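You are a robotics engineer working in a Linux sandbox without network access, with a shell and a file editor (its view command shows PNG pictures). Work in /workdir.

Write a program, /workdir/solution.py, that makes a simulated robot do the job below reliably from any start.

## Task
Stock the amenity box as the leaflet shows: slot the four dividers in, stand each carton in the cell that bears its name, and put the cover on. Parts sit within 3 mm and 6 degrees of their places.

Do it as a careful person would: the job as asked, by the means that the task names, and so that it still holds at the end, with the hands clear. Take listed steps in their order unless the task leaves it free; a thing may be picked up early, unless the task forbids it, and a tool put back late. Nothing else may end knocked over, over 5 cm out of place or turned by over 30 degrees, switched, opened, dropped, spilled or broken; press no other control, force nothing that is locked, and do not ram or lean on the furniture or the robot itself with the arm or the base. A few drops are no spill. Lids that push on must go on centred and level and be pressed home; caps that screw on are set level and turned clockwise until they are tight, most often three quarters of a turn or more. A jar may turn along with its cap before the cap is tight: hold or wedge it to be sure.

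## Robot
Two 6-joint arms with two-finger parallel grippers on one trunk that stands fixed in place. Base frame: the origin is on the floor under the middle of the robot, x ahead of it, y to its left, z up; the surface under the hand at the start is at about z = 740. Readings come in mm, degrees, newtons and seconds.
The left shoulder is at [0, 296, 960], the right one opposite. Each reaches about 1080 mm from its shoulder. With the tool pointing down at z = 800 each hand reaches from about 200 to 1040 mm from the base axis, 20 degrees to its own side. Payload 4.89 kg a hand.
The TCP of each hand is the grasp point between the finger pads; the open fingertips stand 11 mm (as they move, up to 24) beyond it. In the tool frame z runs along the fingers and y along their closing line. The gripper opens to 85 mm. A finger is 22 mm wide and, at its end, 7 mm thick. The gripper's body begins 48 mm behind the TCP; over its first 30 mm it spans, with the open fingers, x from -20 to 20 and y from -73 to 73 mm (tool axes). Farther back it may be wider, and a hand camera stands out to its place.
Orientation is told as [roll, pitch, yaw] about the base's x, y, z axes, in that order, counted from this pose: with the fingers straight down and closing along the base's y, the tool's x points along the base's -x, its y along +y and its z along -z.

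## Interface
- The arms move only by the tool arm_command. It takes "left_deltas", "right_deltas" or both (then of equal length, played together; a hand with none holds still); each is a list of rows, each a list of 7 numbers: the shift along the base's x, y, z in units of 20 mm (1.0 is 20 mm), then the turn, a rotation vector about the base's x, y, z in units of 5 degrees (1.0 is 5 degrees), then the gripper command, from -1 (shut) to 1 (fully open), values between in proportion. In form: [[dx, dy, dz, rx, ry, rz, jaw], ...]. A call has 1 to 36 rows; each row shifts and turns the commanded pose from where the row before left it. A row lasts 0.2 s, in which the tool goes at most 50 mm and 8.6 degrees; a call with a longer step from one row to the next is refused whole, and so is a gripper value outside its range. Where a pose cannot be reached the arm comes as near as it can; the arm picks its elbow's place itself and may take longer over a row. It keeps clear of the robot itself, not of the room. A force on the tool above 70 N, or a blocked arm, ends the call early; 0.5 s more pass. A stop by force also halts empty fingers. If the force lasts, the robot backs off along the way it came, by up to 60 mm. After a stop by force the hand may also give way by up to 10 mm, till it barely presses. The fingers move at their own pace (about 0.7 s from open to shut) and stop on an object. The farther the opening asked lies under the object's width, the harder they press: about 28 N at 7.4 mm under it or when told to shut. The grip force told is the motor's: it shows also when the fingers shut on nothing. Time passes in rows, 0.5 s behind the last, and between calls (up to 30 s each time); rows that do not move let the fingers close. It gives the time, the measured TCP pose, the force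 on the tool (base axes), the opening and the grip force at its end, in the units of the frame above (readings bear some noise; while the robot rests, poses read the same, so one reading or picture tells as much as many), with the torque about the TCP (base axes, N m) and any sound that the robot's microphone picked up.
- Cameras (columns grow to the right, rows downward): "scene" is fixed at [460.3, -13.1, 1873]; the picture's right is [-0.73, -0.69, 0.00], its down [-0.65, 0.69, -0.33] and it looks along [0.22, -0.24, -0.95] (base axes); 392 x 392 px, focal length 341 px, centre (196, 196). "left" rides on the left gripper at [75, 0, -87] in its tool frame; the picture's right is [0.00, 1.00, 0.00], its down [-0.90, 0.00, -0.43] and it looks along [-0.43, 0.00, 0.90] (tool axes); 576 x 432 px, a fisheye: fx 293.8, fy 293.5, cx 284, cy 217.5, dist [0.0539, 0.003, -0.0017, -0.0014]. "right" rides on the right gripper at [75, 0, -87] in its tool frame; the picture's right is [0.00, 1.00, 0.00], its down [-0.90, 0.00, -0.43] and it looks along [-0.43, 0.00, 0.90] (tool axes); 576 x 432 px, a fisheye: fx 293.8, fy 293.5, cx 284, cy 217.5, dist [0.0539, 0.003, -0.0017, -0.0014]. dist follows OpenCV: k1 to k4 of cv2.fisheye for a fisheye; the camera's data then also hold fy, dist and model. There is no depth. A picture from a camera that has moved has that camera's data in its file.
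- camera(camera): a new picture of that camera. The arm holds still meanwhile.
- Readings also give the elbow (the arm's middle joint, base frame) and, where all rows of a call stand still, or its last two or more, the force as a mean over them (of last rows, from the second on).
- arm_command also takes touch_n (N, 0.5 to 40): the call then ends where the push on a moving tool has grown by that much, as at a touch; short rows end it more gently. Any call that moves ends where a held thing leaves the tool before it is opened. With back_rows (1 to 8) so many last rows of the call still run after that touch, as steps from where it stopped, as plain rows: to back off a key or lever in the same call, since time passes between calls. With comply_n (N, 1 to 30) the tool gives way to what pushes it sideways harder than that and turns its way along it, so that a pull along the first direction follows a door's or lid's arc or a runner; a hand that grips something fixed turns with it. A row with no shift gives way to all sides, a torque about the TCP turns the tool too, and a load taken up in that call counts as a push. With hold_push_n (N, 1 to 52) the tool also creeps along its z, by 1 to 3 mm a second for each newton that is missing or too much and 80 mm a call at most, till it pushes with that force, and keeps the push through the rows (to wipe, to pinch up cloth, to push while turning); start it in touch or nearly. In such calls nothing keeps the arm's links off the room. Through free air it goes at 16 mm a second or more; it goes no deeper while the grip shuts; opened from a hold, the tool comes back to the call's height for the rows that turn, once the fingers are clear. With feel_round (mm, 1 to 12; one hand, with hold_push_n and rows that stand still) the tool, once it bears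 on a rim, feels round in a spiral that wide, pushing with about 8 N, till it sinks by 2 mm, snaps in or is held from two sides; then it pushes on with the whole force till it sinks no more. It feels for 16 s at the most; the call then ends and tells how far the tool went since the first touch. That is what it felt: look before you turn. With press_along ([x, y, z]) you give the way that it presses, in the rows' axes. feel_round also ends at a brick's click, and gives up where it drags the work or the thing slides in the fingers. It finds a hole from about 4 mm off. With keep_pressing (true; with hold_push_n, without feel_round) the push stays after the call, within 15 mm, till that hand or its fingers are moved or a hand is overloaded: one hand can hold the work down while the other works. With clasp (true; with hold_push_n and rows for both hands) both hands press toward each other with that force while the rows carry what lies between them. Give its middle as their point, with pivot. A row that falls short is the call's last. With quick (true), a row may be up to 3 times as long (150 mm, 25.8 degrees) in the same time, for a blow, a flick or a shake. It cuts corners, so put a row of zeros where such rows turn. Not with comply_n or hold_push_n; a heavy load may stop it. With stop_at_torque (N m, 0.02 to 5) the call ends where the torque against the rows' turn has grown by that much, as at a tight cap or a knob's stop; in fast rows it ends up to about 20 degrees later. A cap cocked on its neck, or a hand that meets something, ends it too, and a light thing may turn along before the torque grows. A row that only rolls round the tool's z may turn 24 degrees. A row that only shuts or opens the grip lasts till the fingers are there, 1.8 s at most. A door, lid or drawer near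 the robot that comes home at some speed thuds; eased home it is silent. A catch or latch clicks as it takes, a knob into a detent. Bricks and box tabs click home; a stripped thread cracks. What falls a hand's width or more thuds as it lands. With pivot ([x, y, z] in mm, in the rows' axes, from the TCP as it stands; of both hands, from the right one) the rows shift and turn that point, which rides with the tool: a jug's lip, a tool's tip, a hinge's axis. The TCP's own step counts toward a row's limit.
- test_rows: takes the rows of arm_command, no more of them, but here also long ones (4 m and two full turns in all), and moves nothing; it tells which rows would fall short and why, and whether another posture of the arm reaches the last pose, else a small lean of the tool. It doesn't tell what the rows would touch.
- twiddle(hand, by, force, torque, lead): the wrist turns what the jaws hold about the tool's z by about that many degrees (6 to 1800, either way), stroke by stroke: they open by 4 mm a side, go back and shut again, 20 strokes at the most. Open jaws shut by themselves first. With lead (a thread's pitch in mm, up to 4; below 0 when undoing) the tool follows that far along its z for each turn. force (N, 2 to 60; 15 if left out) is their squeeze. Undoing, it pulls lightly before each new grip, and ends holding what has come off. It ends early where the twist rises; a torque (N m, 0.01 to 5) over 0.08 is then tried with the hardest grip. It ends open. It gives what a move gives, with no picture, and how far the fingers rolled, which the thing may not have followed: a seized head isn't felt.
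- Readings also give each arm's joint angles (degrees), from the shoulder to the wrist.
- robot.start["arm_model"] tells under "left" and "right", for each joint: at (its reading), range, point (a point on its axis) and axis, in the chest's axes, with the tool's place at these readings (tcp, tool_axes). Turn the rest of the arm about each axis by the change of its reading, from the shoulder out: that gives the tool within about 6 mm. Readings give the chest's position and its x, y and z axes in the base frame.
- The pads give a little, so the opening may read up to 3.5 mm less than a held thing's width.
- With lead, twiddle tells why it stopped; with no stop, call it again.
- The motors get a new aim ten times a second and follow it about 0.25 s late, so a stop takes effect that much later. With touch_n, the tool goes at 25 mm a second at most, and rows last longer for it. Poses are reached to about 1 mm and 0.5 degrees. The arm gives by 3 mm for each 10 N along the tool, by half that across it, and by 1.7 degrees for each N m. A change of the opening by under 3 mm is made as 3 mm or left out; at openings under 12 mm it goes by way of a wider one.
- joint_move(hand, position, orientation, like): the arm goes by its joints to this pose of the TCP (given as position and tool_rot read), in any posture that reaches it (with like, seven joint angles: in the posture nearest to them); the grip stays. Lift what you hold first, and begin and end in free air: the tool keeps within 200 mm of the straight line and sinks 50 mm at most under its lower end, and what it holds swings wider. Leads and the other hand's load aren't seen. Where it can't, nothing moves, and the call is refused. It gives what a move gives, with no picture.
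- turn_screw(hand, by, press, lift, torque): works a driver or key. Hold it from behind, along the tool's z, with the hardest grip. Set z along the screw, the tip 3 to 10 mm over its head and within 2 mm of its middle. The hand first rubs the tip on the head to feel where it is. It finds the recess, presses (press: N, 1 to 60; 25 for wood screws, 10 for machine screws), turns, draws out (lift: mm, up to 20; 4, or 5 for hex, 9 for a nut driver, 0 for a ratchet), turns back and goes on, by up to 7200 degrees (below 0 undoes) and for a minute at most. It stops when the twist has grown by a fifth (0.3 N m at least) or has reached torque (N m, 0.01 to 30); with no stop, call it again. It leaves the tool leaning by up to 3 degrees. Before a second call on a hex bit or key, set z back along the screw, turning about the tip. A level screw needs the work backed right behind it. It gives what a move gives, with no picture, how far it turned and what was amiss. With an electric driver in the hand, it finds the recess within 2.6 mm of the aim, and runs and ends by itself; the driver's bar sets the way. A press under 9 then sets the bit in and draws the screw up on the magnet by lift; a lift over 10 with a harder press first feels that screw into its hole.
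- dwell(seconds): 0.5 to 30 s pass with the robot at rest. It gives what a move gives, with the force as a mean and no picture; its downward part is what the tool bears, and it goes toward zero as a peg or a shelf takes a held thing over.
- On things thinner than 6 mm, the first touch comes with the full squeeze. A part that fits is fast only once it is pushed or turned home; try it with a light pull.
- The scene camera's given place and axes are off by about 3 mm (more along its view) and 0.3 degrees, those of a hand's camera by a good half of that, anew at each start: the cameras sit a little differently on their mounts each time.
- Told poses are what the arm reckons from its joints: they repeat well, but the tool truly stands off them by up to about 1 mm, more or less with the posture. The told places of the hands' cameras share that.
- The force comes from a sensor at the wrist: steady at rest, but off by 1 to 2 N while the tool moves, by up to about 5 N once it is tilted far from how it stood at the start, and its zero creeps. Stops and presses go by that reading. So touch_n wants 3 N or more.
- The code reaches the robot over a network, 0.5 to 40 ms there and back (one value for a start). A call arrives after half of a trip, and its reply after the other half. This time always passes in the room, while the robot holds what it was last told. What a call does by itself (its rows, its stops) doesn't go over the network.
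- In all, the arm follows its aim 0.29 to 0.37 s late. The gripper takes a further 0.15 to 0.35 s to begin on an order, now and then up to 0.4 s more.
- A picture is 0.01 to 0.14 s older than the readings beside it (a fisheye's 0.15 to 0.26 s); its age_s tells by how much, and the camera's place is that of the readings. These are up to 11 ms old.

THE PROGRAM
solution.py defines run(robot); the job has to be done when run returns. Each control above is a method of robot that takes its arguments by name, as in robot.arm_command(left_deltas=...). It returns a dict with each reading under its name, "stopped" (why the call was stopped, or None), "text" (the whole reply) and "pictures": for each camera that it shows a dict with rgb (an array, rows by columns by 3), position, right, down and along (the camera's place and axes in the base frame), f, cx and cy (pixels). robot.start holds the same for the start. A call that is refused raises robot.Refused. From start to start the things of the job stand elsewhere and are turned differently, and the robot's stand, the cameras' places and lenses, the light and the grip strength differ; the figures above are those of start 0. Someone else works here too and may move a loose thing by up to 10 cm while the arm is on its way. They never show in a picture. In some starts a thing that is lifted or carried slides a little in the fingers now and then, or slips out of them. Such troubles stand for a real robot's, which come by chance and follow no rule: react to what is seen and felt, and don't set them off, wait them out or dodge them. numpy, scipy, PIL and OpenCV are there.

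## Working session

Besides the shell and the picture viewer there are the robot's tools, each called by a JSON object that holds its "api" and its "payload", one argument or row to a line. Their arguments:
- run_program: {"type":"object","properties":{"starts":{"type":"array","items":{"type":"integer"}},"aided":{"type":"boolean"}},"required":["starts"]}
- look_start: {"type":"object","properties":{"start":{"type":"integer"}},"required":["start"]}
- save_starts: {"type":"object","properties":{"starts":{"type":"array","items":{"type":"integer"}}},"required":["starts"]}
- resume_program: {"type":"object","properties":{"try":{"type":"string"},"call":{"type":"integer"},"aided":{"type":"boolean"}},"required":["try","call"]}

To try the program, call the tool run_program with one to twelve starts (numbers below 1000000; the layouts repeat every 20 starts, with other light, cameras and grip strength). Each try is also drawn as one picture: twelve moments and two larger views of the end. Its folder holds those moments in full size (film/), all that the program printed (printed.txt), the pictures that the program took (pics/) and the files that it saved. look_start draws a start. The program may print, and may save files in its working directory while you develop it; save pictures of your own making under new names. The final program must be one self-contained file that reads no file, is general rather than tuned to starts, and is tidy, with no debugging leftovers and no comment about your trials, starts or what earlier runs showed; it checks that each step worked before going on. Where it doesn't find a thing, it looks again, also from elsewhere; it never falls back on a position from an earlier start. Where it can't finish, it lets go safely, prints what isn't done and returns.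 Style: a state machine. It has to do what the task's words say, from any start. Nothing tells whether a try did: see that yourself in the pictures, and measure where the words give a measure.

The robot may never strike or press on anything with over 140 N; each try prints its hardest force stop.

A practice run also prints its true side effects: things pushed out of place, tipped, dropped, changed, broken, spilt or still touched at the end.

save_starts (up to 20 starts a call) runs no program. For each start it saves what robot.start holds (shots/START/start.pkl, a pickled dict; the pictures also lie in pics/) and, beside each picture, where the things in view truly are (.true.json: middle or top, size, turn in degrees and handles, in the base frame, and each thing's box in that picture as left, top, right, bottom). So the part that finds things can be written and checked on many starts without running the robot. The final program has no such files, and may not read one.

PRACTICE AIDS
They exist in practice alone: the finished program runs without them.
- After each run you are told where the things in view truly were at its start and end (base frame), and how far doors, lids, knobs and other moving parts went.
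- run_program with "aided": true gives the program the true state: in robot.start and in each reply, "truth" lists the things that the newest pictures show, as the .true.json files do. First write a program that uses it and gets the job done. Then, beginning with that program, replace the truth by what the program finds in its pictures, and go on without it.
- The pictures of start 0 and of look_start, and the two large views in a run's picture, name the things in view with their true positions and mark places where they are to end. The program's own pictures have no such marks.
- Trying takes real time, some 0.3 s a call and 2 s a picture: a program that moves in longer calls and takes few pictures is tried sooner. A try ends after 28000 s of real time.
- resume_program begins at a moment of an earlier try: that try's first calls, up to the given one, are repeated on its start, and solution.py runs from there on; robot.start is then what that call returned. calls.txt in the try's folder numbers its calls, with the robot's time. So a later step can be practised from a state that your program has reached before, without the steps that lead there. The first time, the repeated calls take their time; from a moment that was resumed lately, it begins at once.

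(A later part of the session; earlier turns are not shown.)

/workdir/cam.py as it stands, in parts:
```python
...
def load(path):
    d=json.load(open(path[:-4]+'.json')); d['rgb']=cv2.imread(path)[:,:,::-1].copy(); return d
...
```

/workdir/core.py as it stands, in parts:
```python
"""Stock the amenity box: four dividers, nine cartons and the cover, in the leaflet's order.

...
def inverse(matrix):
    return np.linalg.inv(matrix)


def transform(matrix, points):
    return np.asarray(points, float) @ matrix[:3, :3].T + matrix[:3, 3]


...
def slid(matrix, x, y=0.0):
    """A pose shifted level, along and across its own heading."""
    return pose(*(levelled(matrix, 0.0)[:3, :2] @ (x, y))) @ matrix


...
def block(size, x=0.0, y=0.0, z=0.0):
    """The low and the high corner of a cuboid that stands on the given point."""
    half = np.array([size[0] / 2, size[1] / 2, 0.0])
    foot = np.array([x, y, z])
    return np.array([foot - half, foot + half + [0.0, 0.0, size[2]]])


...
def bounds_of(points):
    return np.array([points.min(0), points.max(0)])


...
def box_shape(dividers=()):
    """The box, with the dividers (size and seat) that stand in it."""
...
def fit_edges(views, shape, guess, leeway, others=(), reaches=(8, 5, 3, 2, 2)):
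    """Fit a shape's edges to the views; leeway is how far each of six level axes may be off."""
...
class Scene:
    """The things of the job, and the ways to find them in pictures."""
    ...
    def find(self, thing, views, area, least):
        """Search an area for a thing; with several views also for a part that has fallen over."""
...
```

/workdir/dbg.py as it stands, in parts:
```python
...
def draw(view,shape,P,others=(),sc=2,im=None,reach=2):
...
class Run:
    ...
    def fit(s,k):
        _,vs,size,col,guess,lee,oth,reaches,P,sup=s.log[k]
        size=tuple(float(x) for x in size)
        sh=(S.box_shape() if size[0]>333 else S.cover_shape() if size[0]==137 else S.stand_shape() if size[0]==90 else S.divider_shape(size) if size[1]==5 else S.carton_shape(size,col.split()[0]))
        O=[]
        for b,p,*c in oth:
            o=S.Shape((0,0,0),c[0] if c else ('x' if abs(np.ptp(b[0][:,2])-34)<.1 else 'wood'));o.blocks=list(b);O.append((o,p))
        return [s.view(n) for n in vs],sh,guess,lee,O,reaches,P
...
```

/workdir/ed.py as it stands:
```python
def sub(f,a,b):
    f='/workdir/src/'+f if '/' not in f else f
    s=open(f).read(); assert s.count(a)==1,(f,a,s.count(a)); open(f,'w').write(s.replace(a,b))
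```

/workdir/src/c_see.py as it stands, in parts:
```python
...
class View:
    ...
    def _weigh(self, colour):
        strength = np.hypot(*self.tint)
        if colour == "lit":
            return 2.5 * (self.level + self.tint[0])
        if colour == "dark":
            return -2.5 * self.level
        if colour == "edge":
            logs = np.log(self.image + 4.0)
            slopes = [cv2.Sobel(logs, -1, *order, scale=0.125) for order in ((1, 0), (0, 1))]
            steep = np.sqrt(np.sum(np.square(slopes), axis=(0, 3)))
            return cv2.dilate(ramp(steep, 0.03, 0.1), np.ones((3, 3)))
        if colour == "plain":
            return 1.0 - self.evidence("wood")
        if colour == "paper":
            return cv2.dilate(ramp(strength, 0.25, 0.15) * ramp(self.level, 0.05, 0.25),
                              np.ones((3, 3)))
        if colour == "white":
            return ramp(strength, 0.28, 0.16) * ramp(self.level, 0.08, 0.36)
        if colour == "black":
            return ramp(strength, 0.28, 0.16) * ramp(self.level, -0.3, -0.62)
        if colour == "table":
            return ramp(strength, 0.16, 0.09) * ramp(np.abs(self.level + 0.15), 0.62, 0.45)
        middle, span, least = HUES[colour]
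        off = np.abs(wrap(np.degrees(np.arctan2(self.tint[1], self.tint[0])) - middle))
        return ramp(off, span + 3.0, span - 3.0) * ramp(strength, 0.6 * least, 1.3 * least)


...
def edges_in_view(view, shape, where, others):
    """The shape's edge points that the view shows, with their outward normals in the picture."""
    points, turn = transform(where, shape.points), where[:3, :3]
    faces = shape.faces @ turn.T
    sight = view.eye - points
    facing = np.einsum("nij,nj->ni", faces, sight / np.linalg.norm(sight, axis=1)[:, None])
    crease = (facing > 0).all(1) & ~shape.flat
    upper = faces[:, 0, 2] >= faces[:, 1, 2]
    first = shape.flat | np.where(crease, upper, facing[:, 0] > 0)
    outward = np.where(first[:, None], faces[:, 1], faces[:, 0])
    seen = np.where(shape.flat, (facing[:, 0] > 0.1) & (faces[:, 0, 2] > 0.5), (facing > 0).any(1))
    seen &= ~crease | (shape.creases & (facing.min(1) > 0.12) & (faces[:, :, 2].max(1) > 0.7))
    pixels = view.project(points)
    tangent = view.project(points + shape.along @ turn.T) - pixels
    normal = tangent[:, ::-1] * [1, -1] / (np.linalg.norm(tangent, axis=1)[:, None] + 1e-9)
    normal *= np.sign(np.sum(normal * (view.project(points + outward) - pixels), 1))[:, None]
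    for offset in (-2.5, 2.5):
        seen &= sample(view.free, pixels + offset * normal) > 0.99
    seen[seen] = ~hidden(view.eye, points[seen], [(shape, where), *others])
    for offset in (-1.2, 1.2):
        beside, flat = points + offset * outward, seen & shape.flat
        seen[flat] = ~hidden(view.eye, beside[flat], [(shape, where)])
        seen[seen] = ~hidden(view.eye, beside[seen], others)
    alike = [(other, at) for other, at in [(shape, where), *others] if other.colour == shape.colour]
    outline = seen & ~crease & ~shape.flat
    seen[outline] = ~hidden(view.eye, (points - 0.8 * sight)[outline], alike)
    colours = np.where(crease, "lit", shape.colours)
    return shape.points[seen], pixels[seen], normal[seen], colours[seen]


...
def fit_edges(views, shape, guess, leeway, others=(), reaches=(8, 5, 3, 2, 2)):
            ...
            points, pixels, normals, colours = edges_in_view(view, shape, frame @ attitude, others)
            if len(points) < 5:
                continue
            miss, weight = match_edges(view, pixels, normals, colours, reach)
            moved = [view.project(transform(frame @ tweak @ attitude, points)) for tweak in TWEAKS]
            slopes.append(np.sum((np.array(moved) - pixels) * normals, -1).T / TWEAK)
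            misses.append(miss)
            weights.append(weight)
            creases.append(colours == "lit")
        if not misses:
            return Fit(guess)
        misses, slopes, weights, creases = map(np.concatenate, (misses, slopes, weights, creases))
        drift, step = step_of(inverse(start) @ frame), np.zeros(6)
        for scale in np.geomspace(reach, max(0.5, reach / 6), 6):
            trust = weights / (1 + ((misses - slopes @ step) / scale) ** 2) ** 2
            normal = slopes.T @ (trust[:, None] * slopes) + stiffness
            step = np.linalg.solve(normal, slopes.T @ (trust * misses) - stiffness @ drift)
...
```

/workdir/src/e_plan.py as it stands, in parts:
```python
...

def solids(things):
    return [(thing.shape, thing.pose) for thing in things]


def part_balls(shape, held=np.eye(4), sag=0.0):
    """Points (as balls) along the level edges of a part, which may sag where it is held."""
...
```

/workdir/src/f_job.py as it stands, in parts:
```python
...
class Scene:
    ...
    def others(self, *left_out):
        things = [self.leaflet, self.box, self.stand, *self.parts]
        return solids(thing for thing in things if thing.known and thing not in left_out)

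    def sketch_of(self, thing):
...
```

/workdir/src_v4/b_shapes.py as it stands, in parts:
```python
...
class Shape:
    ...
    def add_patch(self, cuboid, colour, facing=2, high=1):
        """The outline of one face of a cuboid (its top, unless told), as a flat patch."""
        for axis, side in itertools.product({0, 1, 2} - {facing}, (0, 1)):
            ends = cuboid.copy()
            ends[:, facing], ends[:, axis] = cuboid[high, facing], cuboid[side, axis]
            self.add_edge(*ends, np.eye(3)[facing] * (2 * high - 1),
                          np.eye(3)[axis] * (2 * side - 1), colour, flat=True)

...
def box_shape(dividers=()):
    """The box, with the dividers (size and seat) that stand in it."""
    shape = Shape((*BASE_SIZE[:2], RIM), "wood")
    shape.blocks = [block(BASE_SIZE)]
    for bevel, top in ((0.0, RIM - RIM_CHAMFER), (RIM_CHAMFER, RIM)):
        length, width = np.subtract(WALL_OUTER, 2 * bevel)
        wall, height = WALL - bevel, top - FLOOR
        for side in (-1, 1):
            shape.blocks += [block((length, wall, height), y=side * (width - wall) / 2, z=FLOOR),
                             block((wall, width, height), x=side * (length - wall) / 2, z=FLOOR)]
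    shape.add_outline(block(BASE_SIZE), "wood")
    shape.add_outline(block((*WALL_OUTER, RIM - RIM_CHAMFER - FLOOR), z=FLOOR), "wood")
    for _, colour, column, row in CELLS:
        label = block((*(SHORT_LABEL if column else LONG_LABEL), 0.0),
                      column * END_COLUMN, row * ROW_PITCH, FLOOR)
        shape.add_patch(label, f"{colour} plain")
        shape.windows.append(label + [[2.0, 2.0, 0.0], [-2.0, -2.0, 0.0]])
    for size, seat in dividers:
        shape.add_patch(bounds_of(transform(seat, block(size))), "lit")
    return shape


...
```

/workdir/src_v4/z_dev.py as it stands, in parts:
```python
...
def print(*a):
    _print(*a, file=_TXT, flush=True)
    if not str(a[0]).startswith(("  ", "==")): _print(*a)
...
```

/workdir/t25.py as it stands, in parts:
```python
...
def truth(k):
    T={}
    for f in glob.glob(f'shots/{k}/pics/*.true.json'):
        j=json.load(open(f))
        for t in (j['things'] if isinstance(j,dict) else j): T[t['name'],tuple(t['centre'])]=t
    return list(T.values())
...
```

View /workdir/v/m.png

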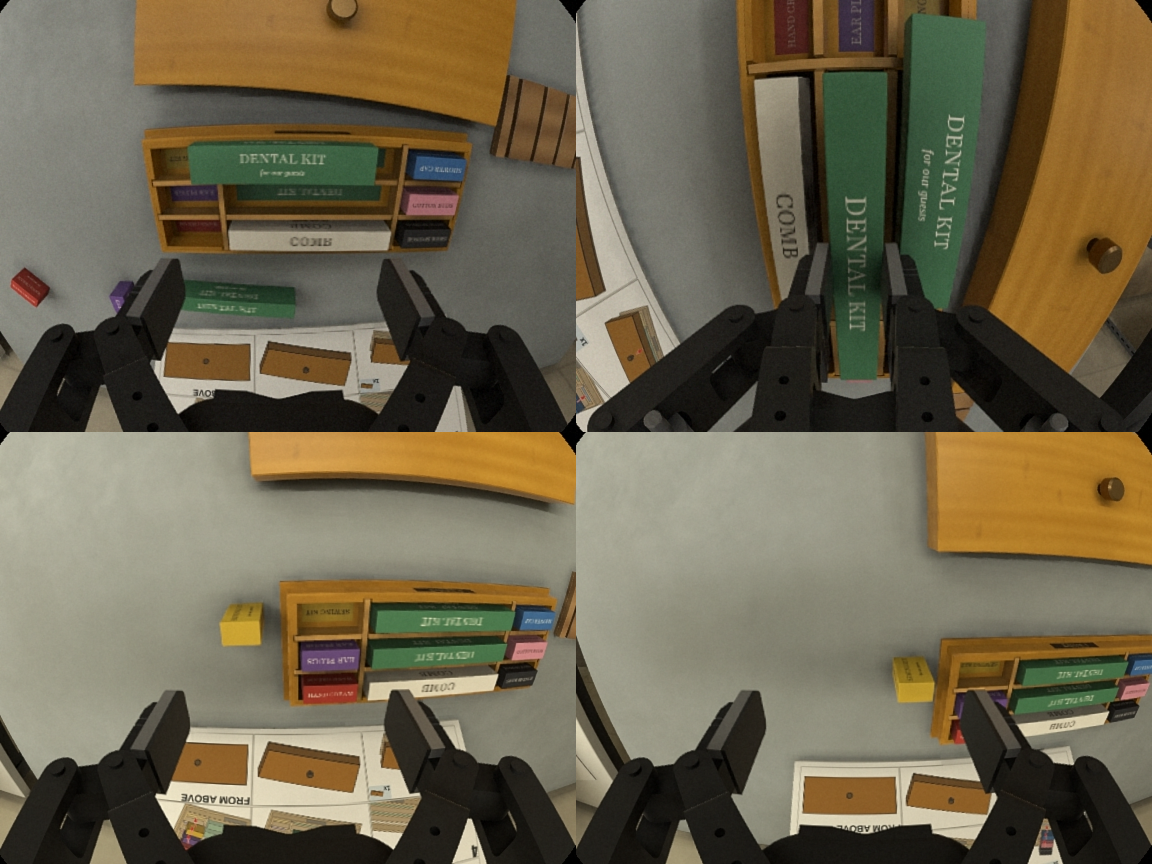

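```bash
cd /workdir && grep -v "fit#" runs/030_start43/log.txt | sed -n '/test_drop cover/,/test_skip comb/p' | sed -n '/on_choose comb/,$p' | cut -c1-175 | head -50; grep -v "fit#" runs/030_start47/log.txt | sed -n '/test_drop sewing/,/on_set_down dental/p' | grep -v truth | sed -n '/on_choose dental/,$p' | cut -c1-175 | head -60
```

```text
== on_choose comb carton -> CHECK
  r n32  -> 624.8 -48.9 835.7 89.2 0.5 -0.4 F[0.5, 0.6, 0.3] T[-0.09, 0.09, 0.03] w84.8 g0.1 t1262.2 
  truth [([588.0, -49.0, 755.0], -90.0, 0), ([627.0, -49.0, 765.0], 89.0, 3)]
  look 151
  judge comb carton False [0.7, 3.8, 0.0, 0.4, 0.0] at 628.6 -49.4 764.5 -90.6 0.0 0.0
== on_check comb carton -> CHOOSE
== on_choose comb carton -> APPROACH
  plan (0.0, 'right', 0.0, 0.0, 0.0, 10.0, 7.0, 180.0, 0.0)
  r n4  -> 628.3 -49.9 840.7 89.2 0.2 -0.2 F[0.5, 0.9, 0.4] T[-0.12, 0.08, 0.01] w35.6 g0.1 t1264.9 
  truth [([588.0, -49.0, 755.0], -90.0, 0), ([627.0, -49.0, 765.0], 89.0, 3)]
  look 152
  plan (0.0, 'right', 0.0, 0.0, 0.0, 10.0, 7.0, 180.0, 0.0)
  r n4  -> 627.3 -49.7 814.0 89.2 0.2 -0.2 F[0.3, 0.7, 0.5] T[-0.1, 0.07, 0.03] w35.6 g0.0 t1266.7 
  truth [([588.0, -49.0, 755.0], -90.0, 0), ([629.0, -49.0, 764.0], 90.0, 0)]
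  look 153
== on_approach comb carton -> GRASP
  r n1  -> 629.8 -49.9 813.9 89.2 0.2 -0.2 F[0.2, 0.8, 0.3] T[-0.11, 0.06, 0.02] w35.6 g0.1 t1267.6 
  r n10 {'touch_n': 6.0} -> 630.6 -49.8 801.8 89.2 0.2 -0.1 F[2.3, 1.1, 0.7] T[-0.06, 0.11, 0.01] w35.6 g0.1 t1270.1 STOP
  r n4  -> 629.5 -50.3 831.9 89.2 0.2 -0.2 F[0.2, 0.7, 0.2] T[-0.09, 0.04, 0.03] w35.6 g0.2 t1271.5 
== on_grasp comb carton -> SEARCH
  r n18  -> 619.0 -50.0 939.7 -0.4 0.0 -0.3 F[0.6, 0.6, -0.2] T[-0.06, 0.1, 0.02] w85.1 g0.0 t1275.8 
  truth [([587.0, -49.0, 755.0], -90.0, 0), ([629.0, -49.0, 764.0], 90.0, 0)]
  look 154
  discover comb carton v[154] False 
  r n7  -> 559.1 40.2 939.5 -0.4 0.1 -0.3 F[0.7, 0.5, 0.8] T[-0.07, 0.11, 0.03] w85.1 g0.0 t1279.0 
  truth [([587.0, -49.0, 755.0], -90.0, 0), ([629.0, -49.0, 764.0], 90.0, 0)]
  look 155
  r n9  -> 559.3 -139.9 939.3 -0.4 0.0 -0.3 F[0.3, 0.7, 0.1] T[-0.1, 0.06, 0.02] w85.1 g0.0 t1281.5 
  truth [([587.0, -49.0, 755.0], -90.0, 0), ([629.0, -49.0, 764.0], 90.0, 0)]
  look 156
  r n9  -> 698.7 -50.0 939.4 -0.4 0.1 -0.3 F[0.0, 0.3, 0.5] T[-0.04, 0.02, 0.02] w85.1 g0.1 t1283.9 
  truth [([587.0, -49.0, 755.0], -90.0, 0), ([629.0, -49.0, 764.0], 90.0, 0)]
  look 157
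  discover comb carton v[154, 155, 156, 157] True 628.6 -49.4 747.5 89.8 0.0 0.0
  judge comb carton False [0.3, 4.8, 0.0, 0.1, 0.0] at 628.6 -49.4 764.5 89.8 0.0 0.0
== on_search comb carton -> CHOOSE
== on_choose comb carton -> APPROACH
  plan (0.0, 'right', 0.0, 0.0, 0.0, 10.0, 7.0, 0.0, 180.0)
  r n18  -> 628.5 -50.5 840.4 89.4 0.1 -0.2 F[0.7, 0.7, 0.8] T[-0.08, 0.1, 0.04] w35.6 g0.0 t1292.8 
  truth [([587.0, -49.0, 755.0], -90.0, 0), ([629.0, -49.0, 764.0], 90.0, 0)]
  look 158
  plan (0.0, 'right', 0.0, 0.0, 0.0, 10.0, 7.0, 0.0, 180.0)
  r n4  -> 628.7 -50.2 813.5 89.4 0.1 -0.2 F[0.5, 1.1, 0.8] T[-0.14, 0.07, 0.02] w35.6 g0.2 t1294.3 
  truth [([587.0, -49.0, 755.0], -90.0, 0), ([629.0, -49.0, 764.0], 90.0, 0)]
  look 159
== on_approach comb carton -> GRASP
  r n1  -> 629.5 -49.7 813.6 89.4 0.1 -0.2 F[0.1, 1.1, 0.8] T[-0.14, 0.02, 0.02] w35.6 g0.0 t1295.2 
  r n10 {'touch_n': 6.0} -> 630.2 -50.0 797.2 89.4 0.0 -0.2 F[3.0, 0.3, 3.9] T[-0.11, 0.07, 0.04] w35.6 g0.0 t1297.8 
  r n4  -> 629.2 -49.9 795.6 89.5 0.0 -0.2 F[-0.3, 0.8, 0.8] T[-0.08, 0.11, 0.09] w21.6 g12.9 t1299.6 
  r n6  -> 629.0 -49.7 837.5 89.4 0.0 -0.2 F[1.0, 0.5, 0.1] T[-0.07, 0.14, 0.02] w21.6 g12.0 t1301.4 
== on_choose dental kit carton -> CHECK
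  r n23  -> 418.3 -500.7 1019.4 0.0 0.0 -0.2 F[0.8, 0.4, 0.5] T[-0.06, 0.13, -0.02] w84.8 g0.1 t664.6 
  l n19  -> 600.9 127.3 835.2 82.1 1.1 -0.1 F[1.6, 0.1, 0.2] T[-0.02, 0.24, 0.01] w84.8 g0.1 t669.0 
  look 76
  judge dental kit carton True [0.1, 0.2, 0.0, 0.6, 0.0] at 601.2 125.4 764.5 -97.6 0.0 0.0
== on_check dental kit carton -> CHOOSE
== on_choose dental kit carton -> CHECK
  l n16  -> 419.2 499.8 1018.4 -1.0 0.1 -0.3 F[1.6, 0.4, 0.5] T[-0.07, 0.23, 0.04] w84.8 g0.2 t673.1 
  r n26  -> 563.1 129.5 835.3 -96.9 0.8 -0.2 F[-0.8, 0.2, -0.3] T[-0.05, -0.09, -0.01] w84.8 g0.1 t678.9 
  look 77
  judge dental kit carton False [6.2, 0.8, 0.0, 0.1, 0.0] at 562.5 131.3 764.5 -96.9 0.0 0.0
== on_check dental kit carton -> CHOOSE
== on_choose dental kit carton -> APPROACH
  plan (0.0, 'left', 0.0, 0.0, 0.0, 6.0, 7.0, 180.0, 0.0)
  r n23  -> 421.0 -500.7 1019.7 -0.0 0.1 0.1 F[0.9, 1.4, 0.5] T[-0.21, 0.16, -0.02] w84.8 g0.2 t685.7 
  l n18  -> 562.3 130.9 838.8 82.1 0.0 0.0 F[1.7, 0.4, 0.2] T[-0.07, 0.25, 0.02] w36.4 g0.1 t689.9 
  look 78
  plan (0.0, 'left', 0.0, 0.0, -6.0, 6.0, 2.5, 180.0, 0.0)
  l n4  -> 559.1 130.1 811.7 82.3 -0.1 -6.0 F[1.5, 0.6, 0.3] T[-0.08, 0.22, 0.01] w27.2 g0.1 t692.3 
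  look 79
== on_approach dental kit carton -> GRASP
  l n1  -> 559.1 130.0 811.7 82.3 -0.1 -6.0 F[1.6, 0.8, 0.3] T[-0.11, 0.24, 0.01] w27.2 g0.1 t693.2 
  l n7 {'touch_n': 6.0} -> 559.7 130.4 798.5 82.3 -0.1 -6.0 F[1.3, 1.0, 0.6] T[-0.16, 0.21, 0.01] w27.2 g0.0 t695.2 
  l n4  -> 560.1 130.1 798.7 82.3 -0.1 -6.1 F[2.4, -0.8, 2.7] T[-0.05, 0.15, -0.02] w22.0 g13.4 t697.0 
  l n6  -> 560.4 129.9 840.1 82.3 -0.1 -6.0 F[1.2, 0.7, -0.2] T[-0.1, 0.17, -0.02] w22.0 g13.6 t698.8 
== on_grasp dental kit carton -> CARRY
  l n4  -> 561.2 137.8 840.7 82.3 -0.1 -6.0 F[0.9, 0.1, -0.4] T[-0.04, 0.1, 0.0] w22.0 g14.1 t700.3 
  look 80
  held True at 563.5 138.0 805.4 -97.8 0.4 0.2 d [-0.6, -0.2, -0.5, 0.2, 0.3, -0.1]
== on_carry dental kit carton -> INSERT
  l n1  -> 561.9 138.7 837.6 82.3 0.3 -5.7 F[1.0, 0.2, -0.1] T[-0.04, 0.14, 0.01] w22.0 g13.8 t701.4 
  l n2  -> 561.9 138.6 837.5 82.3 0.3 -5.7 F[1.0, 0.8, -0.1] T[-0.13, 0.14, 0.01] w22.0 g13.1 t702.4 
  l n30 {'touch_n': 5.0} -> 562.2 138.1 810.1 82.3 0.2 -5.7 F[0.6, 0.5, 1.1] T[-0.09, 0.15, -0.01] w21.6 g13.4 t707.1 STOP
  l n6  -> 562.0 138.4 841.8 82.3 0.3 -5.7 F[0.9, 0.7, -0.6] T[-0.11, 0.15, 0.0] w21.6 g13.2 t708.9 
== on_insert dental kit carton -> CARRY
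  l n4  -> 562.8 137.7 841.6 82.3 0.3 -5.7 F[1.3, 1.0, -0.6] T[-0.14, 0.2, 0.0] w21.6 g13.4 t710.4 
  look 81
  held True at 565.1 139.6 806.4 -96.8 8.1 0.4 d [-4.8, -0.1, -0.2, 0.6, 8.4, 0.8]
== on_carry dental kit carton -> INSERT
  l n2  -> 563.0 142.3 838.2 81.4 8.7 -5.7 F[1.0, 0.2, 0.2] T[-0.03, 0.16, -0.01] w21.6 g12.9 t711.7 
  l n30 {'touch_n': 5.0} -> 562.6 142.2 809.2 81.4 8.4 -5.7 F[0.7, 0.0, 1.3] T[0.06, 0.1, 0.0] w21.6 g13.6 t716.5 STOP
  l n6  -> 563.2 142.3 841.8 81.4 8.4 -5.7 F[1.0, 0.5, -0.5] T[-0.1, 0.16, -0.02] w21.6 g13.7 t718.4 
== on_insert dental kit carton -> SET_DOWN
  l n28  -> 708.3 -169.6 866.2 -38.4 8.2 -5.5 F[1.3, 0.1, 0.1] T[-0.01, 0.2, 0.02] w21.6 g13.4 t723.4 
  l n41 {'touch_n': 5.0} -> 707.9 -169.1 790.1 -38.3 8.4 -5.5 F[1.9, -0.1, 0.7] T[0.05, 0.28, 0.01] w21.6 g13.3 t732.8 STOP
  l n4  -> 708.5 -170.0 790.0 -38.8 8.4 -5.5 F[1.5, 0.3, 0.3] T[-0.05, 0.22, 0.03] w27.9 g0.0 t734.6 
  l n5  -> 711.3 -166.6 829.9 -38.8 8.4 -5.5 F[1.3, 0.1, 0.0] T[-0.03, 0.18, 0.02] w27.9 g0.0 t736.2 
== on_set_down dental kit carton -> CHOOSE
```

```bash
cd /workdir && cat fall.py; grep -l "find_fallen\|\"scene\"\|'scene'" t*.py
```

```text
# offline replay of the searches in logged runs
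from dbg import *
import sys,time
def cases(prefixes):
    for d in sorted(sum([glob.glob('runs/'+a+'*') for a in prefixes],[])):
        R=Run(d);seen=set()
        for e in R.log:
            if e[0]!='scene' or e[4] is None: continue
            n=e[1]
            if n+3 not in R.looks or any(R.looks[k][3]<80 for k in range(n,n+4)): continue
            key=(e[4],tuple(tuple(np.round(np.array(t['centre'])/6)) for t in R.truth.get(n,[]) if e[2].split()[-2] in t['name']))
            if (e[4],) in seen: continue
            seen.add((e[4],))
            yield d,n,e
def build(d,n,e):
    R=Run(d);Z=S.Scene();things=(Z.leaflet,Z.box,Z.stand,*Z.parts)
    for t,(P,c,seated,home) in zip(things,e[3]):
        if P is not None: t.put(P,{'box':Z.box,'stand':Z.stand}.get(c))
        if t in Z.parts:
            t.seated=seated and c=='box'
            if home is not None and t not in Z.dividers: t.home.put(home)
    Z.box.shape=S.box_shape([(x.shape.size,x.seat.local) for x in Z.dividers if x.seated])
    part=Z.parts[e[4]];V=[R.view(k) for k in range(n,n+4)]
    key=' '.join(part.name.split()[-2:])
    T={tuple(t['centre']):t for k in range(n,n+4) for t in R.truth.get(k,[]) if key in t['name']}
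    oth=[S.transform(o.pose,(0,0,o.shape.size[2]/2)) for o in Z.parts if o is not part and o.known and key in o.name]
    T=[t for t in T.values() if all(np.linalg.norm(o-t['centre'])>7 for o in oth)]
    t=min(T,key=lambda t:np.hypot(*(part.pose[:2,3]-t['centre'][:2]))) if T else None
    return R,Z,part,V,t
def tpose(part,t,sign=1):
    h=part.shape.size[2]
    return S.pose(*t['centre'],t['yaw'],0,sign*t['tilt'])@S.pose(z=-h/2)
def ARMS(d):
    k=int(d.split('start')[1]);k=k if os.path.isdir(f'shots/{k}') else k%20
    class Rb: start=pickle.load(open(f'shots/{k}/start.pkl','rb'))
    return [S.Arm(Rb,'left'),S.Arm(Rb,'right')]
def one(c):
    R,Z,part,V,t=build(*c);t0=time.time();S.DEBUG=[None]
    ok=Z.find(part,V,S.around(part.pose,150.),0.75)
    mid=S.transform(part.pose,(0,0,part.shape.size[2]/2))
    err=np.linalg.norm(mid-t['centre']) if t else -1
    ex=''
    if ok and not part.seated:
        arms=ARMS(c[0]);t1=time.time();g=S.plan_grasp(arms,part,Z.others(part))
        ex=f'{g and (g.face,g.way.arm.side,*g.way[1:])}'
        if g is None: n=S.plan_nudge(arms,part,Z.others(part));ex+=f' nudge {n and n[2][:2,3].round(0)}'
        ex+=f' {t1-t0:.0f}+{time.time()-t1:.0f}s'
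    return f"{c[0][5:]} v{c[1]} {part.name[:12]:12} true {t and (t['centre'],t['yaw'],t['tilt'])} -> {'none' if not ok else 'err %.1f tilt %.0f'%(err,S.tilt_of(part.pose))} {ex}".replace('.0,',',').replace('.0]',']')
if __name__=='__main__':
    from multiprocessing import Pool
    for r in Pool(2).imap(one,list(cases(sys.argv[1:]))): print(r,flush=True)
```

```bash
cd /workdir && sed -n '/look 76$/,/look 78$/p' runs/030_start47/log.txt | cut -c1-175; cat t37.py
```

```text
  look 76
  fit#510 v[76] 334 wood sup 0.93 n210 at 601.0 125.3 740.0 -97.1 -0.1 -0.3 d [1.4, -0.0, -0.0, -0.3, -0.1, -0.0] sx 0.07
  fit#511 v[76] 160 green lit/green sup 0.94 n134 at 601.2 125.4 748.2 -97.6 -0.0 0.0 d [-0.1, -0.0, 0.7, 0.0, -0.0, -0.0] sx 0.19
  judge dental kit carton True [0.1, 0.2, 0.0, 0.6, 0.0] at 601.2 125.4 764.5 -97.6 0.0 0.0
== on_check dental kit carton -> CHOOSE
== on_choose dental kit carton -> CHECK
  l n16  -> 419.2 499.8 1018.4 -1.0 0.1 -0.3 F[1.6, 0.4, 0.5] T[-0.07, 0.23, 0.04] w84.8 g0.2 t673.1 
  r n26  -> 563.1 129.5 835.3 -96.9 0.8 -0.2 F[-0.8, 0.2, -0.3] T[-0.05, -0.09, -0.01] w84.8 g0.1 t678.9 
  truth [([600.0, 126.0, 755.0], -97.0, 0), ([563.0, 131.0, 764.0], -97.0, 0), ([601.0, 126.0, 764.0], -98.0, 0), ([549.0, 11.0, 764.0], 79.0, 0)]
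  look 77
  fit#514 v[77] 334 wood sup 0.65 n128 at 600.0 125.9 740.4 -97.0 -0.1 -0.4 d [-0.5, -1.0, 0.4, -0.4, -0.1, 0.0] sx 0.08
  fit#515 v[77] 334 wood sup 0.65 n128 at 600.0 125.9 740.4 -97.0 -0.1 -0.4 d [-0.5, -1.0, 0.4, -0.4, -0.1, 0.0] sx 0.08
  fit#516 v[77] 334 wood sup 0.00 n0 at 612.6 124.5 739.1 -97.3 0.1 -0.0 d [-0.6, 2.7, -0.9, -0.0, 0.1, -0.2] sx 0.08
  fit#517 v[77] 334 wood sup 0.30 n68 at 591.4 127.2 739.3 -97.0 0.1 -0.0 d [-0.7, -0.7, -0.7, -0.0, 0.1, 0.0] sx 0.08
  fit#518 v[77] 334 wood sup 0.70 n144 at 599.0 118.3 740.9 -97.0 -0.0 -0.4 d [-1.8, -1.1, 0.9, -0.4, -0.0, 0.1] sx 0.17
  fit#519 v[77] 334 wood sup 0.72 n149 at 600.8 132.9 740.9 -97.0 -0.0 -0.4 d [1.6, -1.1, 0.9, -0.4, -0.0, 0.1] sx 0.21
  fit#520 v[77] 160 green lit/green sup 1.00 n142 at 562.5 131.3 747.8 -96.9 0.1 -0.0 d [7.0, -0.2, 0.3, -0.0, 0.1, -0.1] sx 0.20
  fit#521 v[77] 160 green lit/green sup 1.00 n142 at 562.5 131.3 747.8 -96.9 0.1 -0.0 d [7.0, -0.2, 0.3, -0.0, 0.1, -0.1] sx 0.20
  judge dental kit carton False [6.2, 0.8, 0.0, 0.1, 0.0] at 562.5 131.3 764.5 -96.9 0.0 0.0
== on_check dental kit carton -> CHOOSE
== on_choose dental kit carton -> APPROACH
  plan (0.0, 'left', 0.0, 0.0, 0.0, 6.0, 7.0, 180.0, 0.0)
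  r n23  -> 421.0 -500.7 1019.7 -0.0 0.1 0.1 F[0.9, 1.4, 0.5] T[-0.21, 0.16, -0.02] w84.8 g0.2 t685.7 
  l n18  -> 562.3 130.9 838.8 82.1 0.0 0.0 F[1.7, 0.4, 0.2] T[-0.07, 0.25, 0.02] w36.4 g0.1 t689.9 
  truth [([600.0, 126.0, 755.0], -97.0, 0), ([563.0, 131.0, 764.0], -97.0, 0), ([601.0, 126.0, 764.0], -98.0, 0), ([549.0, 11.0, 764.0], 79.0, 0)]
  look 78
from dbg import *
import sys
ims=[]
for a in sys.argv[1:]:
    r,n,j=a.split(':');R=Run(r);n=int(n)
    K=[k for k,e in enumerate(R.log) if e[0]=='fit' and e[1]==[n] and e[2][0]>333]
    k=K[0] if j=='0' else max(K,key=lambda k:R.log[k][9]);V,sh,g,lee,O,re,P=R.fit(k)
    sh=S.box_shape([(p.shape.size,p.seat.local) for p in S.Scene().dividers])
    im=draw(V[0],sh,P,O,2)
    ims.append(im[0:700,230:920].copy())
sheet(ims,len(ims))
```

```bash
cd /workdir && python t37.py 030_start47:77:0 030_start47:77:1
```

```text
(no output)
```

View /workdir/v/m.png

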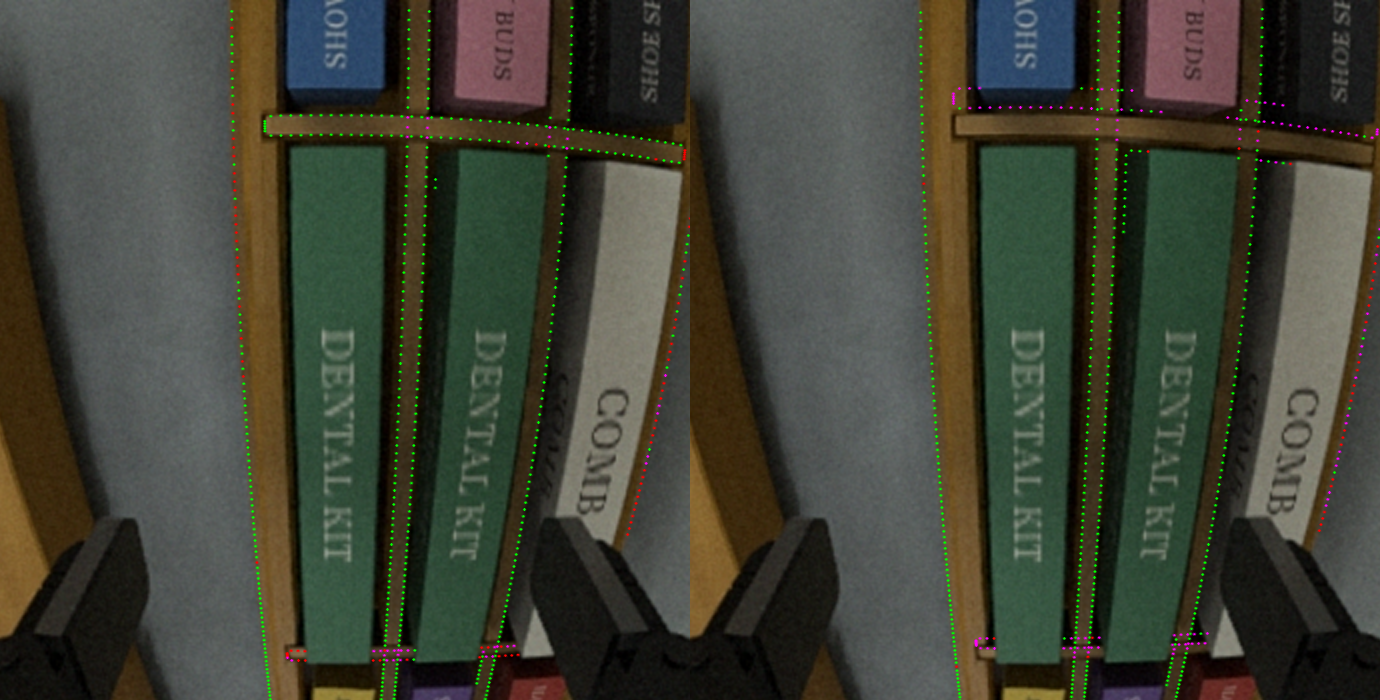

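```bash
cd /workdir && cat > t43.py <<'EOF'
# box fits in the carton phase: true vs false (shifted) fits under several scores
from dbg import *
import sys
from multiprocessing import Pool
CUE=os.environ.get('CUE','lit')
def shape():
    sh=S.box_shape([(p.shape.size,p.seat.local) for p in S.Scene().dividers])
    sh.colours=np.where(sh.colours=='lit',CUE,sh.colours);return sh
def job(d):
    R=Run(d);out=[];seen=set();sh=shape()
    txt=open(d+'/log.txt').read();i=txt.find('on_choose shoe');n0=int(txt[i:].split('look ')[1].split()[0])
    for k,e in enumerate(R.log):
        if e[0]!='fit' or e[2][0]<333 or len(e[1])!=1 or e[1][0]<n0 or e[1][0] in seen: continue
        n=e[1][0];seen.add(n)
        T=[t for t in R.truth.get(n,[]) if t['name']=='amenity box']
        if not T: continue
        V,_,g,lee,O,re,P=R.fit(k)
        err=lambda P:S.transform(S.inverse(P),T[0]['centre'])[:2]
        if np.abs(err(g)).max()>4: continue
        F=[]
        for s in S.SHIFTS:
            g2=S.slid(g,*s);f=S.fit_edges(V,sh,g2,lee,O,re)
            F.append((*err(f.pose),f.support,f.merit,f.balance,f.spread[0]))
        out.append((d,n,np.array(F)))
    return out
if __name__=='__main__':
    D=sorted(sum([glob.glob('runs/'+a+'*') for a in sys.argv[1:]],[]))
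    A=sum(Pool(2).map(job,D),[])
    pickle.dump(A,open(f'v/box_{CUE.replace("/","_").replace(" ","_")}.pkl','wb'))
    s=np.array([F[0,2] for *_,F in A]);e=np.array([F[0,:2] for *_,F in A])
    print(CUE,len(A),'support pct',np.percentile(s,[0,1,5,25,50]).round(2),'err sd',e.std(0).round(2),'max',np.abs(e).max(0).round(1))
    for name,c in (('merit',3),('balance',4)):
        r=[]
        for d,n,F in A:
            bad=np.abs(F[:,:2]-F[0,:2]).max(1)>2.0
            r.append((F[bad,c].max()/max(F[0,c],1) if bad.any() else 0,d[5:],n))
        r.sort(reverse=True);print(' ',name,[(round(float(a),2),b,c) for a,b,c in r[:6]])
EOF
time CUE=lit python t43.py 026 029 030_start47 030_start50; CUE="lit " python t43.py 026 029 030_start47 030_start50
```

```text
lit 530 support pct [0.54 0.69 0.81 0.9  0.95] err sd [0.58 0.65] max [1.8 4.6]
  merit [(1.17, '030_start47', 77), (1.12, '030_start47', 116), (1.11, '030_start50', 103), (1.08, '030_start47', 100), (1.07, '026_start42', 56), (1.02, '030_start50', 116)]
  balance [(1.8, '026_start41', 63), (1.75, '026_start43', 76), (1.74, '026_start43', 56), (1.43, '029_start52', 66), (1.37, '026_start51', 42), (1.33, '026_start51', 62)]
lit  530 support pct [0.67 0.76 0.81 0.88 0.91] err sd [0.58 0.65] max [1.8 4.6]
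  merit [(1.64, '026_start41', 63), (1.62, '026_start43', 76), (1.58, '026_start43', 56), (1.35, '029_start52', 66), (1.21, '030_start50', 103), (1.17, '026_start51', 62)]
  balance [(1.46, '026_start41', 63), (1.45, '030_start50', 103), (1.41, '026_start43', 76), (1.37, '026_start43', 56), (1.13, '030_start47', 96), (1.11, '026_start51', 62)]
real	2m36.406s
user	4m52.652s
sys	0m0.875s
```

```bash
cd /workdir && python - <<'EOF'
import pickle,numpy as np
np.set_printoptions(suppress=True,precision=2,linewidth=150)
A=pickle.load(open('v/box_lit_.pkl','rb'));B=pickle.load(open('v/box_lit.pkl','rb'))
for (d,n,F),(_,_,G) in zip(A,B):
    bad=np.abs(F[:,:2]-F[0,:2]).max(1)>2.0
    if (bad.any() and F[bad,3].max()>1.05*F[0,3]) or np.abs(F[0,:2]).max()>1.9:
        print(d[5:],n,' | '.join('%.1f,%.1f s%.2f m%.0f b%.0f (old s%.2f m%.0f)'%(*f[:5],*g[2:4]) for i,(f,g) in enumerate(zip(F,G)) if i==0 or (f[3]>F[0,3] and bad[i])))
EOF
```

```text
026_start41 60 -0.7,-0.2 s0.94 m395 b393 (old s0.99 m197) | -9.9,-0.1 s0.79 m431 b399 (old s0.89 m162) | 9.8,-0.1 s0.79 m420 b391 (old s0.89 m161)
026_start41 63 -0.5,-0.6 s0.97 m204 b204 (old s0.97 m199) | -9.5,-0.4 s0.71 m334 b276 (old s0.53 m74) | 6.5,-0.4 s0.75 m334 b298 (old s0.63 m82)
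026_start42 29 -0.4,0.3 s0.86 m292 b284 (old s0.88 m295) | 5.8,0.0 s0.69 m331 b265 (old s0.64 m159)
026_start43 56 -0.5,-0.6 s1.00 m220 b220 (old s1.00 m220) | -10.5,-0.7 s0.73 m348 b302 (old s0.61 m92) | 5.9,-0.7 s0.75 m337 b299 (old s0.68 m101)
026_start43 76 -0.7,-0.5 s0.99 m211 b211 (old s0.99 m211) | -10.6,-0.6 s0.73 m342 b297 (old s0.59 m82) | 5.8,-0.6 s0.74 m329 b290 (old s0.65 m89)
026_start45 78 0.2,1.0 s0.96 m275 b275 (old s0.98 m165) | 6.7,0.9 s0.86 m310 b302 (old s0.89 m114)
026_start46 64 0.0,2.1 s0.93 m429 b426 (old s0.94 m278)
026_start48 33 -0.4,2.7 s0.90 m557 b550 (old s0.91 m366)
026_start51 42 0.0,0.0 s0.99 m150 b150 (old s0.99 m146) | 11.5,-0.0 s0.81 m173 b163 (old s0.93 m127)
026_start51 56 0.5,-0.5 s0.99 m271 b271 (old s1.00 m209) | 9.2,-0.5 s0.77 m307 b279 (old s0.66 m88)
026_start51 62 -0.4,-0.0 s0.96 m284 b283 (old s0.99 m198) | -9.2,-0.1 s0.79 m311 b290 (old s0.91 m176) | 9.6,-0.1 s0.81 m330 b313 (old s0.93 m174)
029_start52 66 -0.5,1.1 s0.94 m209 b208 (old s0.97 m200) | -7.0,0.9 s0.68 m278 b218 (old s0.52 m56) | 6.2,0.9 s0.68 m283 b218 (old s0.48 m52)
030_start47 96 -0.4,-1.4 s0.87 m257 b251 (old s0.82 m120) | -7.5,-1.4 s0.83 m296 b284 (old s0.85 m104) | 11.4,-1.4 s0.71 m259 b215 (old s0.65 m85)
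030_start50 103 -1.1,-4.6 s0.67 m62 b47 (old s0.87 m81) | -10.1,-4.6 s0.74 m66 b58 (old s0.88 m79) | 7.9,-4.6 s0.77 m75 b68 (old s0.92 m90)
```

```bash
cd /workdir && python - <<'EOF'
from ed import sub
sub('b_shapes.py', """        shape.add_patch(bounds_of(transform(seat, block(size))), "lit")
""", """        shape.blocks.append(bounds_of(transform(seat, block(size))))
        shape.add_patch(shape.blocks[-1], "lit")
""")
sub('f_job.py', """        things = [self.leaflet, self.box, self.stand, *self.parts]
        return solids(thing for thing in things if thing.known and thing not in left_out)
""", """        \"\"\"Shapes and poses of the known things; a seated divider counts as part of the box.\"\"\"
        loose = [divider for divider in self.dividers if not divider.seated]
        things = [self.leaflet, self.box, self.stand, *loose, *self.cartons, self.cover]
        return [(thing.shape, thing.pose) for thing in things
                if thing.known and thing not in left_out]
""")
sub('e_plan.py', """def solids(things):
    return [(thing.shape, thing.pose) for thing in things]


""", "")
sub('/workdir/t43.py', "        err=lambda P", "        O=[(o,p) for o,p in O if not (len(o.blocks)==1 and abs(np.ptp(o.blocks[0][:,1])-5)<.1)]\n        err=lambda P")
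EOF
grep -n "solids" src/*.py; sh build.sh dev; CUE="lit " python t43.py 026 029 030_start47 030_start50; CUE="lit/wood" python t43.py 026 029 030_start47 030_start50
```

```text
lit  530 support pct [0.67 0.76 0.8  0.87 0.9 ] err sd [0.58 0.63] max [1.9 4.6]
  merit [(1.21, '030_start50', 103), (0.98, '030_start47', 105), (0.87, '026_start45', 68), (0.85, '026_start42', 68), (0.84, '026_start45', 67), (0.83, '026_start42', 75)]
  balance [(1.45, '030_start50', 103), (1.0, '030_start47', 105), (0.87, '026_start45', 68), (0.85, '026_start42', 68), (0.83, '026_start42', 75), (0.82, '026_start42', 67)]
lit/wood 530 support pct [0.66 0.74 0.79 0.86 0.89] err sd [0.58 0.63] max [2.1 4.6]
  merit [(1.21, '030_start50', 103), (1.01, '030_start47', 105), (0.87, '026_start45', 68), (0.86, '026_start45', 67), (0.83, '030_start47', 77), (0.81, '030_start47', 76)]
  balance [(1.45, '030_start50', 103), (1.04, '030_start47', 105), (0.86, '026_start45', 68), (0.81, '026_start45', 67), (0.8, '026_start42', 75), (0.79, '030_start47', 77)]
```

```bash
cd /workdir && python - <<'EOF'
from ed import sub
sub('c_see.py', 'if colour == "lit":', 'if colour in ("lit", "crease"):')
sub('c_see.py', 'colours = np.where(crease, "lit", shape.colours)', 'colours = np.where(crease, "crease", shape.colours)')
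sub('c_see.py', 'creases.append(colours == "lit")', 'creases.append(colours == "crease")')
sub('/workdir/t37.py', "    im=draw(", "    O=[(o,p) for o,p in O if not (len(o.blocks)==1 and abs(np.ptp(o.blocks[0][:,1])-5)<.1)]\n    im=draw(")
sub('/workdir/t37.py', "ims.append(im[0:700,230:920].copy())", "ims.append(cv2.resize(im,None,fx=.6,fy=.6,interpolation=cv2.INTER_AREA))")
EOF
sh build.sh dev; python t37.py 030_start50:103:0 030_start47:105:0; grep -A12 "look 103$" runs/030_start50/log.txt | cut -c1-170;  grep -B3 -A9 "look 105$" runs/030_start47/log.txt | cut -c1-170
```

```text
  look 103
  fit#677 v[103] 334 wood sup 0.87 n93 at 697.7 52.2 740.2 -86.2 0.0 0.0 d [0.0, 4.6, 0.2, 0.0, 0.0, -1.5] sx 3.00
  fit#678 v[103] 334 wood sup 0.87 n93 at 697.7 52.2 740.2 -86.2 0.0 0.0 d [0.0, 4.6, 0.2, 0.0, 0.0, -1.5] sx 3.00
  fit#679 v[103] 334 wood sup 0.88 n93 at 698.0 52.2 739.8 -86.2 0.0 -0.0 d [-0.0, -4.2, -0.2, -0.0, 0.0, -1.6] sx 3.00
  fit#680 v[103] 334 wood sup 0.00 n0 at 684.2 51.0 740.0 -84.6 0.0 0.0 d [0.0, 0.0, 0.0, 0.0, 0.0, -0.0] sx 3.00
  fit#681 v[103] 334 wood sup 0.88 n90 at 698.3 43.2 740.2 -86.2 0.0 0.0 d [0.0, 4.3, 0.2, 0.0, 0.0, -1.5] sx 3.00
  fit#682 v[103] 334 wood sup 0.92 n98 at 697.1 61.2 740.2 -86.2 0.0 0.0 d [0.0, 4.8, 0.2, 0.0, 0.0, -1.6] sx 3.00
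  discover cover v[103] False 
  r n7  -> 593.3 140.6 940.2 0.5 -0.3 -0.1 F[-0.7, 0.2, -0.4] T[-0.04, -0.11, 0.0] w85.2 g0.2 t878.2 
  truth [([693.0, 53.0, 755.0], -85.0, 0), ([660.0, 50.0, 792.0], -86.0, 18)]
  look 104
  r n10  -> 593.0 -39.2 940.1 0.1 0.0 -0.2 F[-0.1, 1.3, -1.0] T[-0.19, -0.02, -0.01] w85.2 g0.0 t880.9 
  truth [([693.0, 53.0, 755.0], -85.0, 0), ([660.0, 50.0, 792.0], -86.0, 18)]
== on_dropped cover -> SEARCH
  l n5  -> 562.5 120.9 940.1 -0.2 -0.1 -0.1 F[1.5, 0.0, 0.4] T[-0.02, 0.22, 0.0] w85.2 g0.1 t929.6 
  truth [([600.0, 126.0, 755.0], -97.0, 0), ([535.0, 128.0, 791.0], -86.0, 18)]
  look 105
  fit#724 v[105] 334 wood sup 0.93 n109 at 600.2 124.8 740.0 -97.0 -0.0 -0.0 d [1.9, -0.8, -0.0, -0.0, -0.0, 0.1] sx 0.53
  fit#725 v[105] 334 wood sup 0.93 n109 at 600.2 124.8 740.0 -97.0 -0.0 -0.0 d [1.9, -0.8, -0.0, -0.0, -0.0, 0.1] sx 0.53
  discover cover v[105] False 
  l n7  -> 502.2 210.4 939.8 -0.2 0.1 0.1 F[1.6, -0.1, 0.3] T[0.0, 0.24, 0.02] w85.2 g0.1 t933.9 
  truth [([600.0, 126.0, 755.0], -97.0, 0), ([535.0, 128.0, 791.0], -86.0, 18)]
  look 106
  l n9  -> 502.3 30.4 940.0 -0.3 0.2 0.0 F[1.6, -0.2, 0.3] T[0.01, 0.26, 0.01] w85.2 g0.1 t936.4 
  truth [([600.0, 126.0, 755.0], -97.0, 0), ([535.0, 128.0, 791.0], -86.0, 18)]
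  look 107
```

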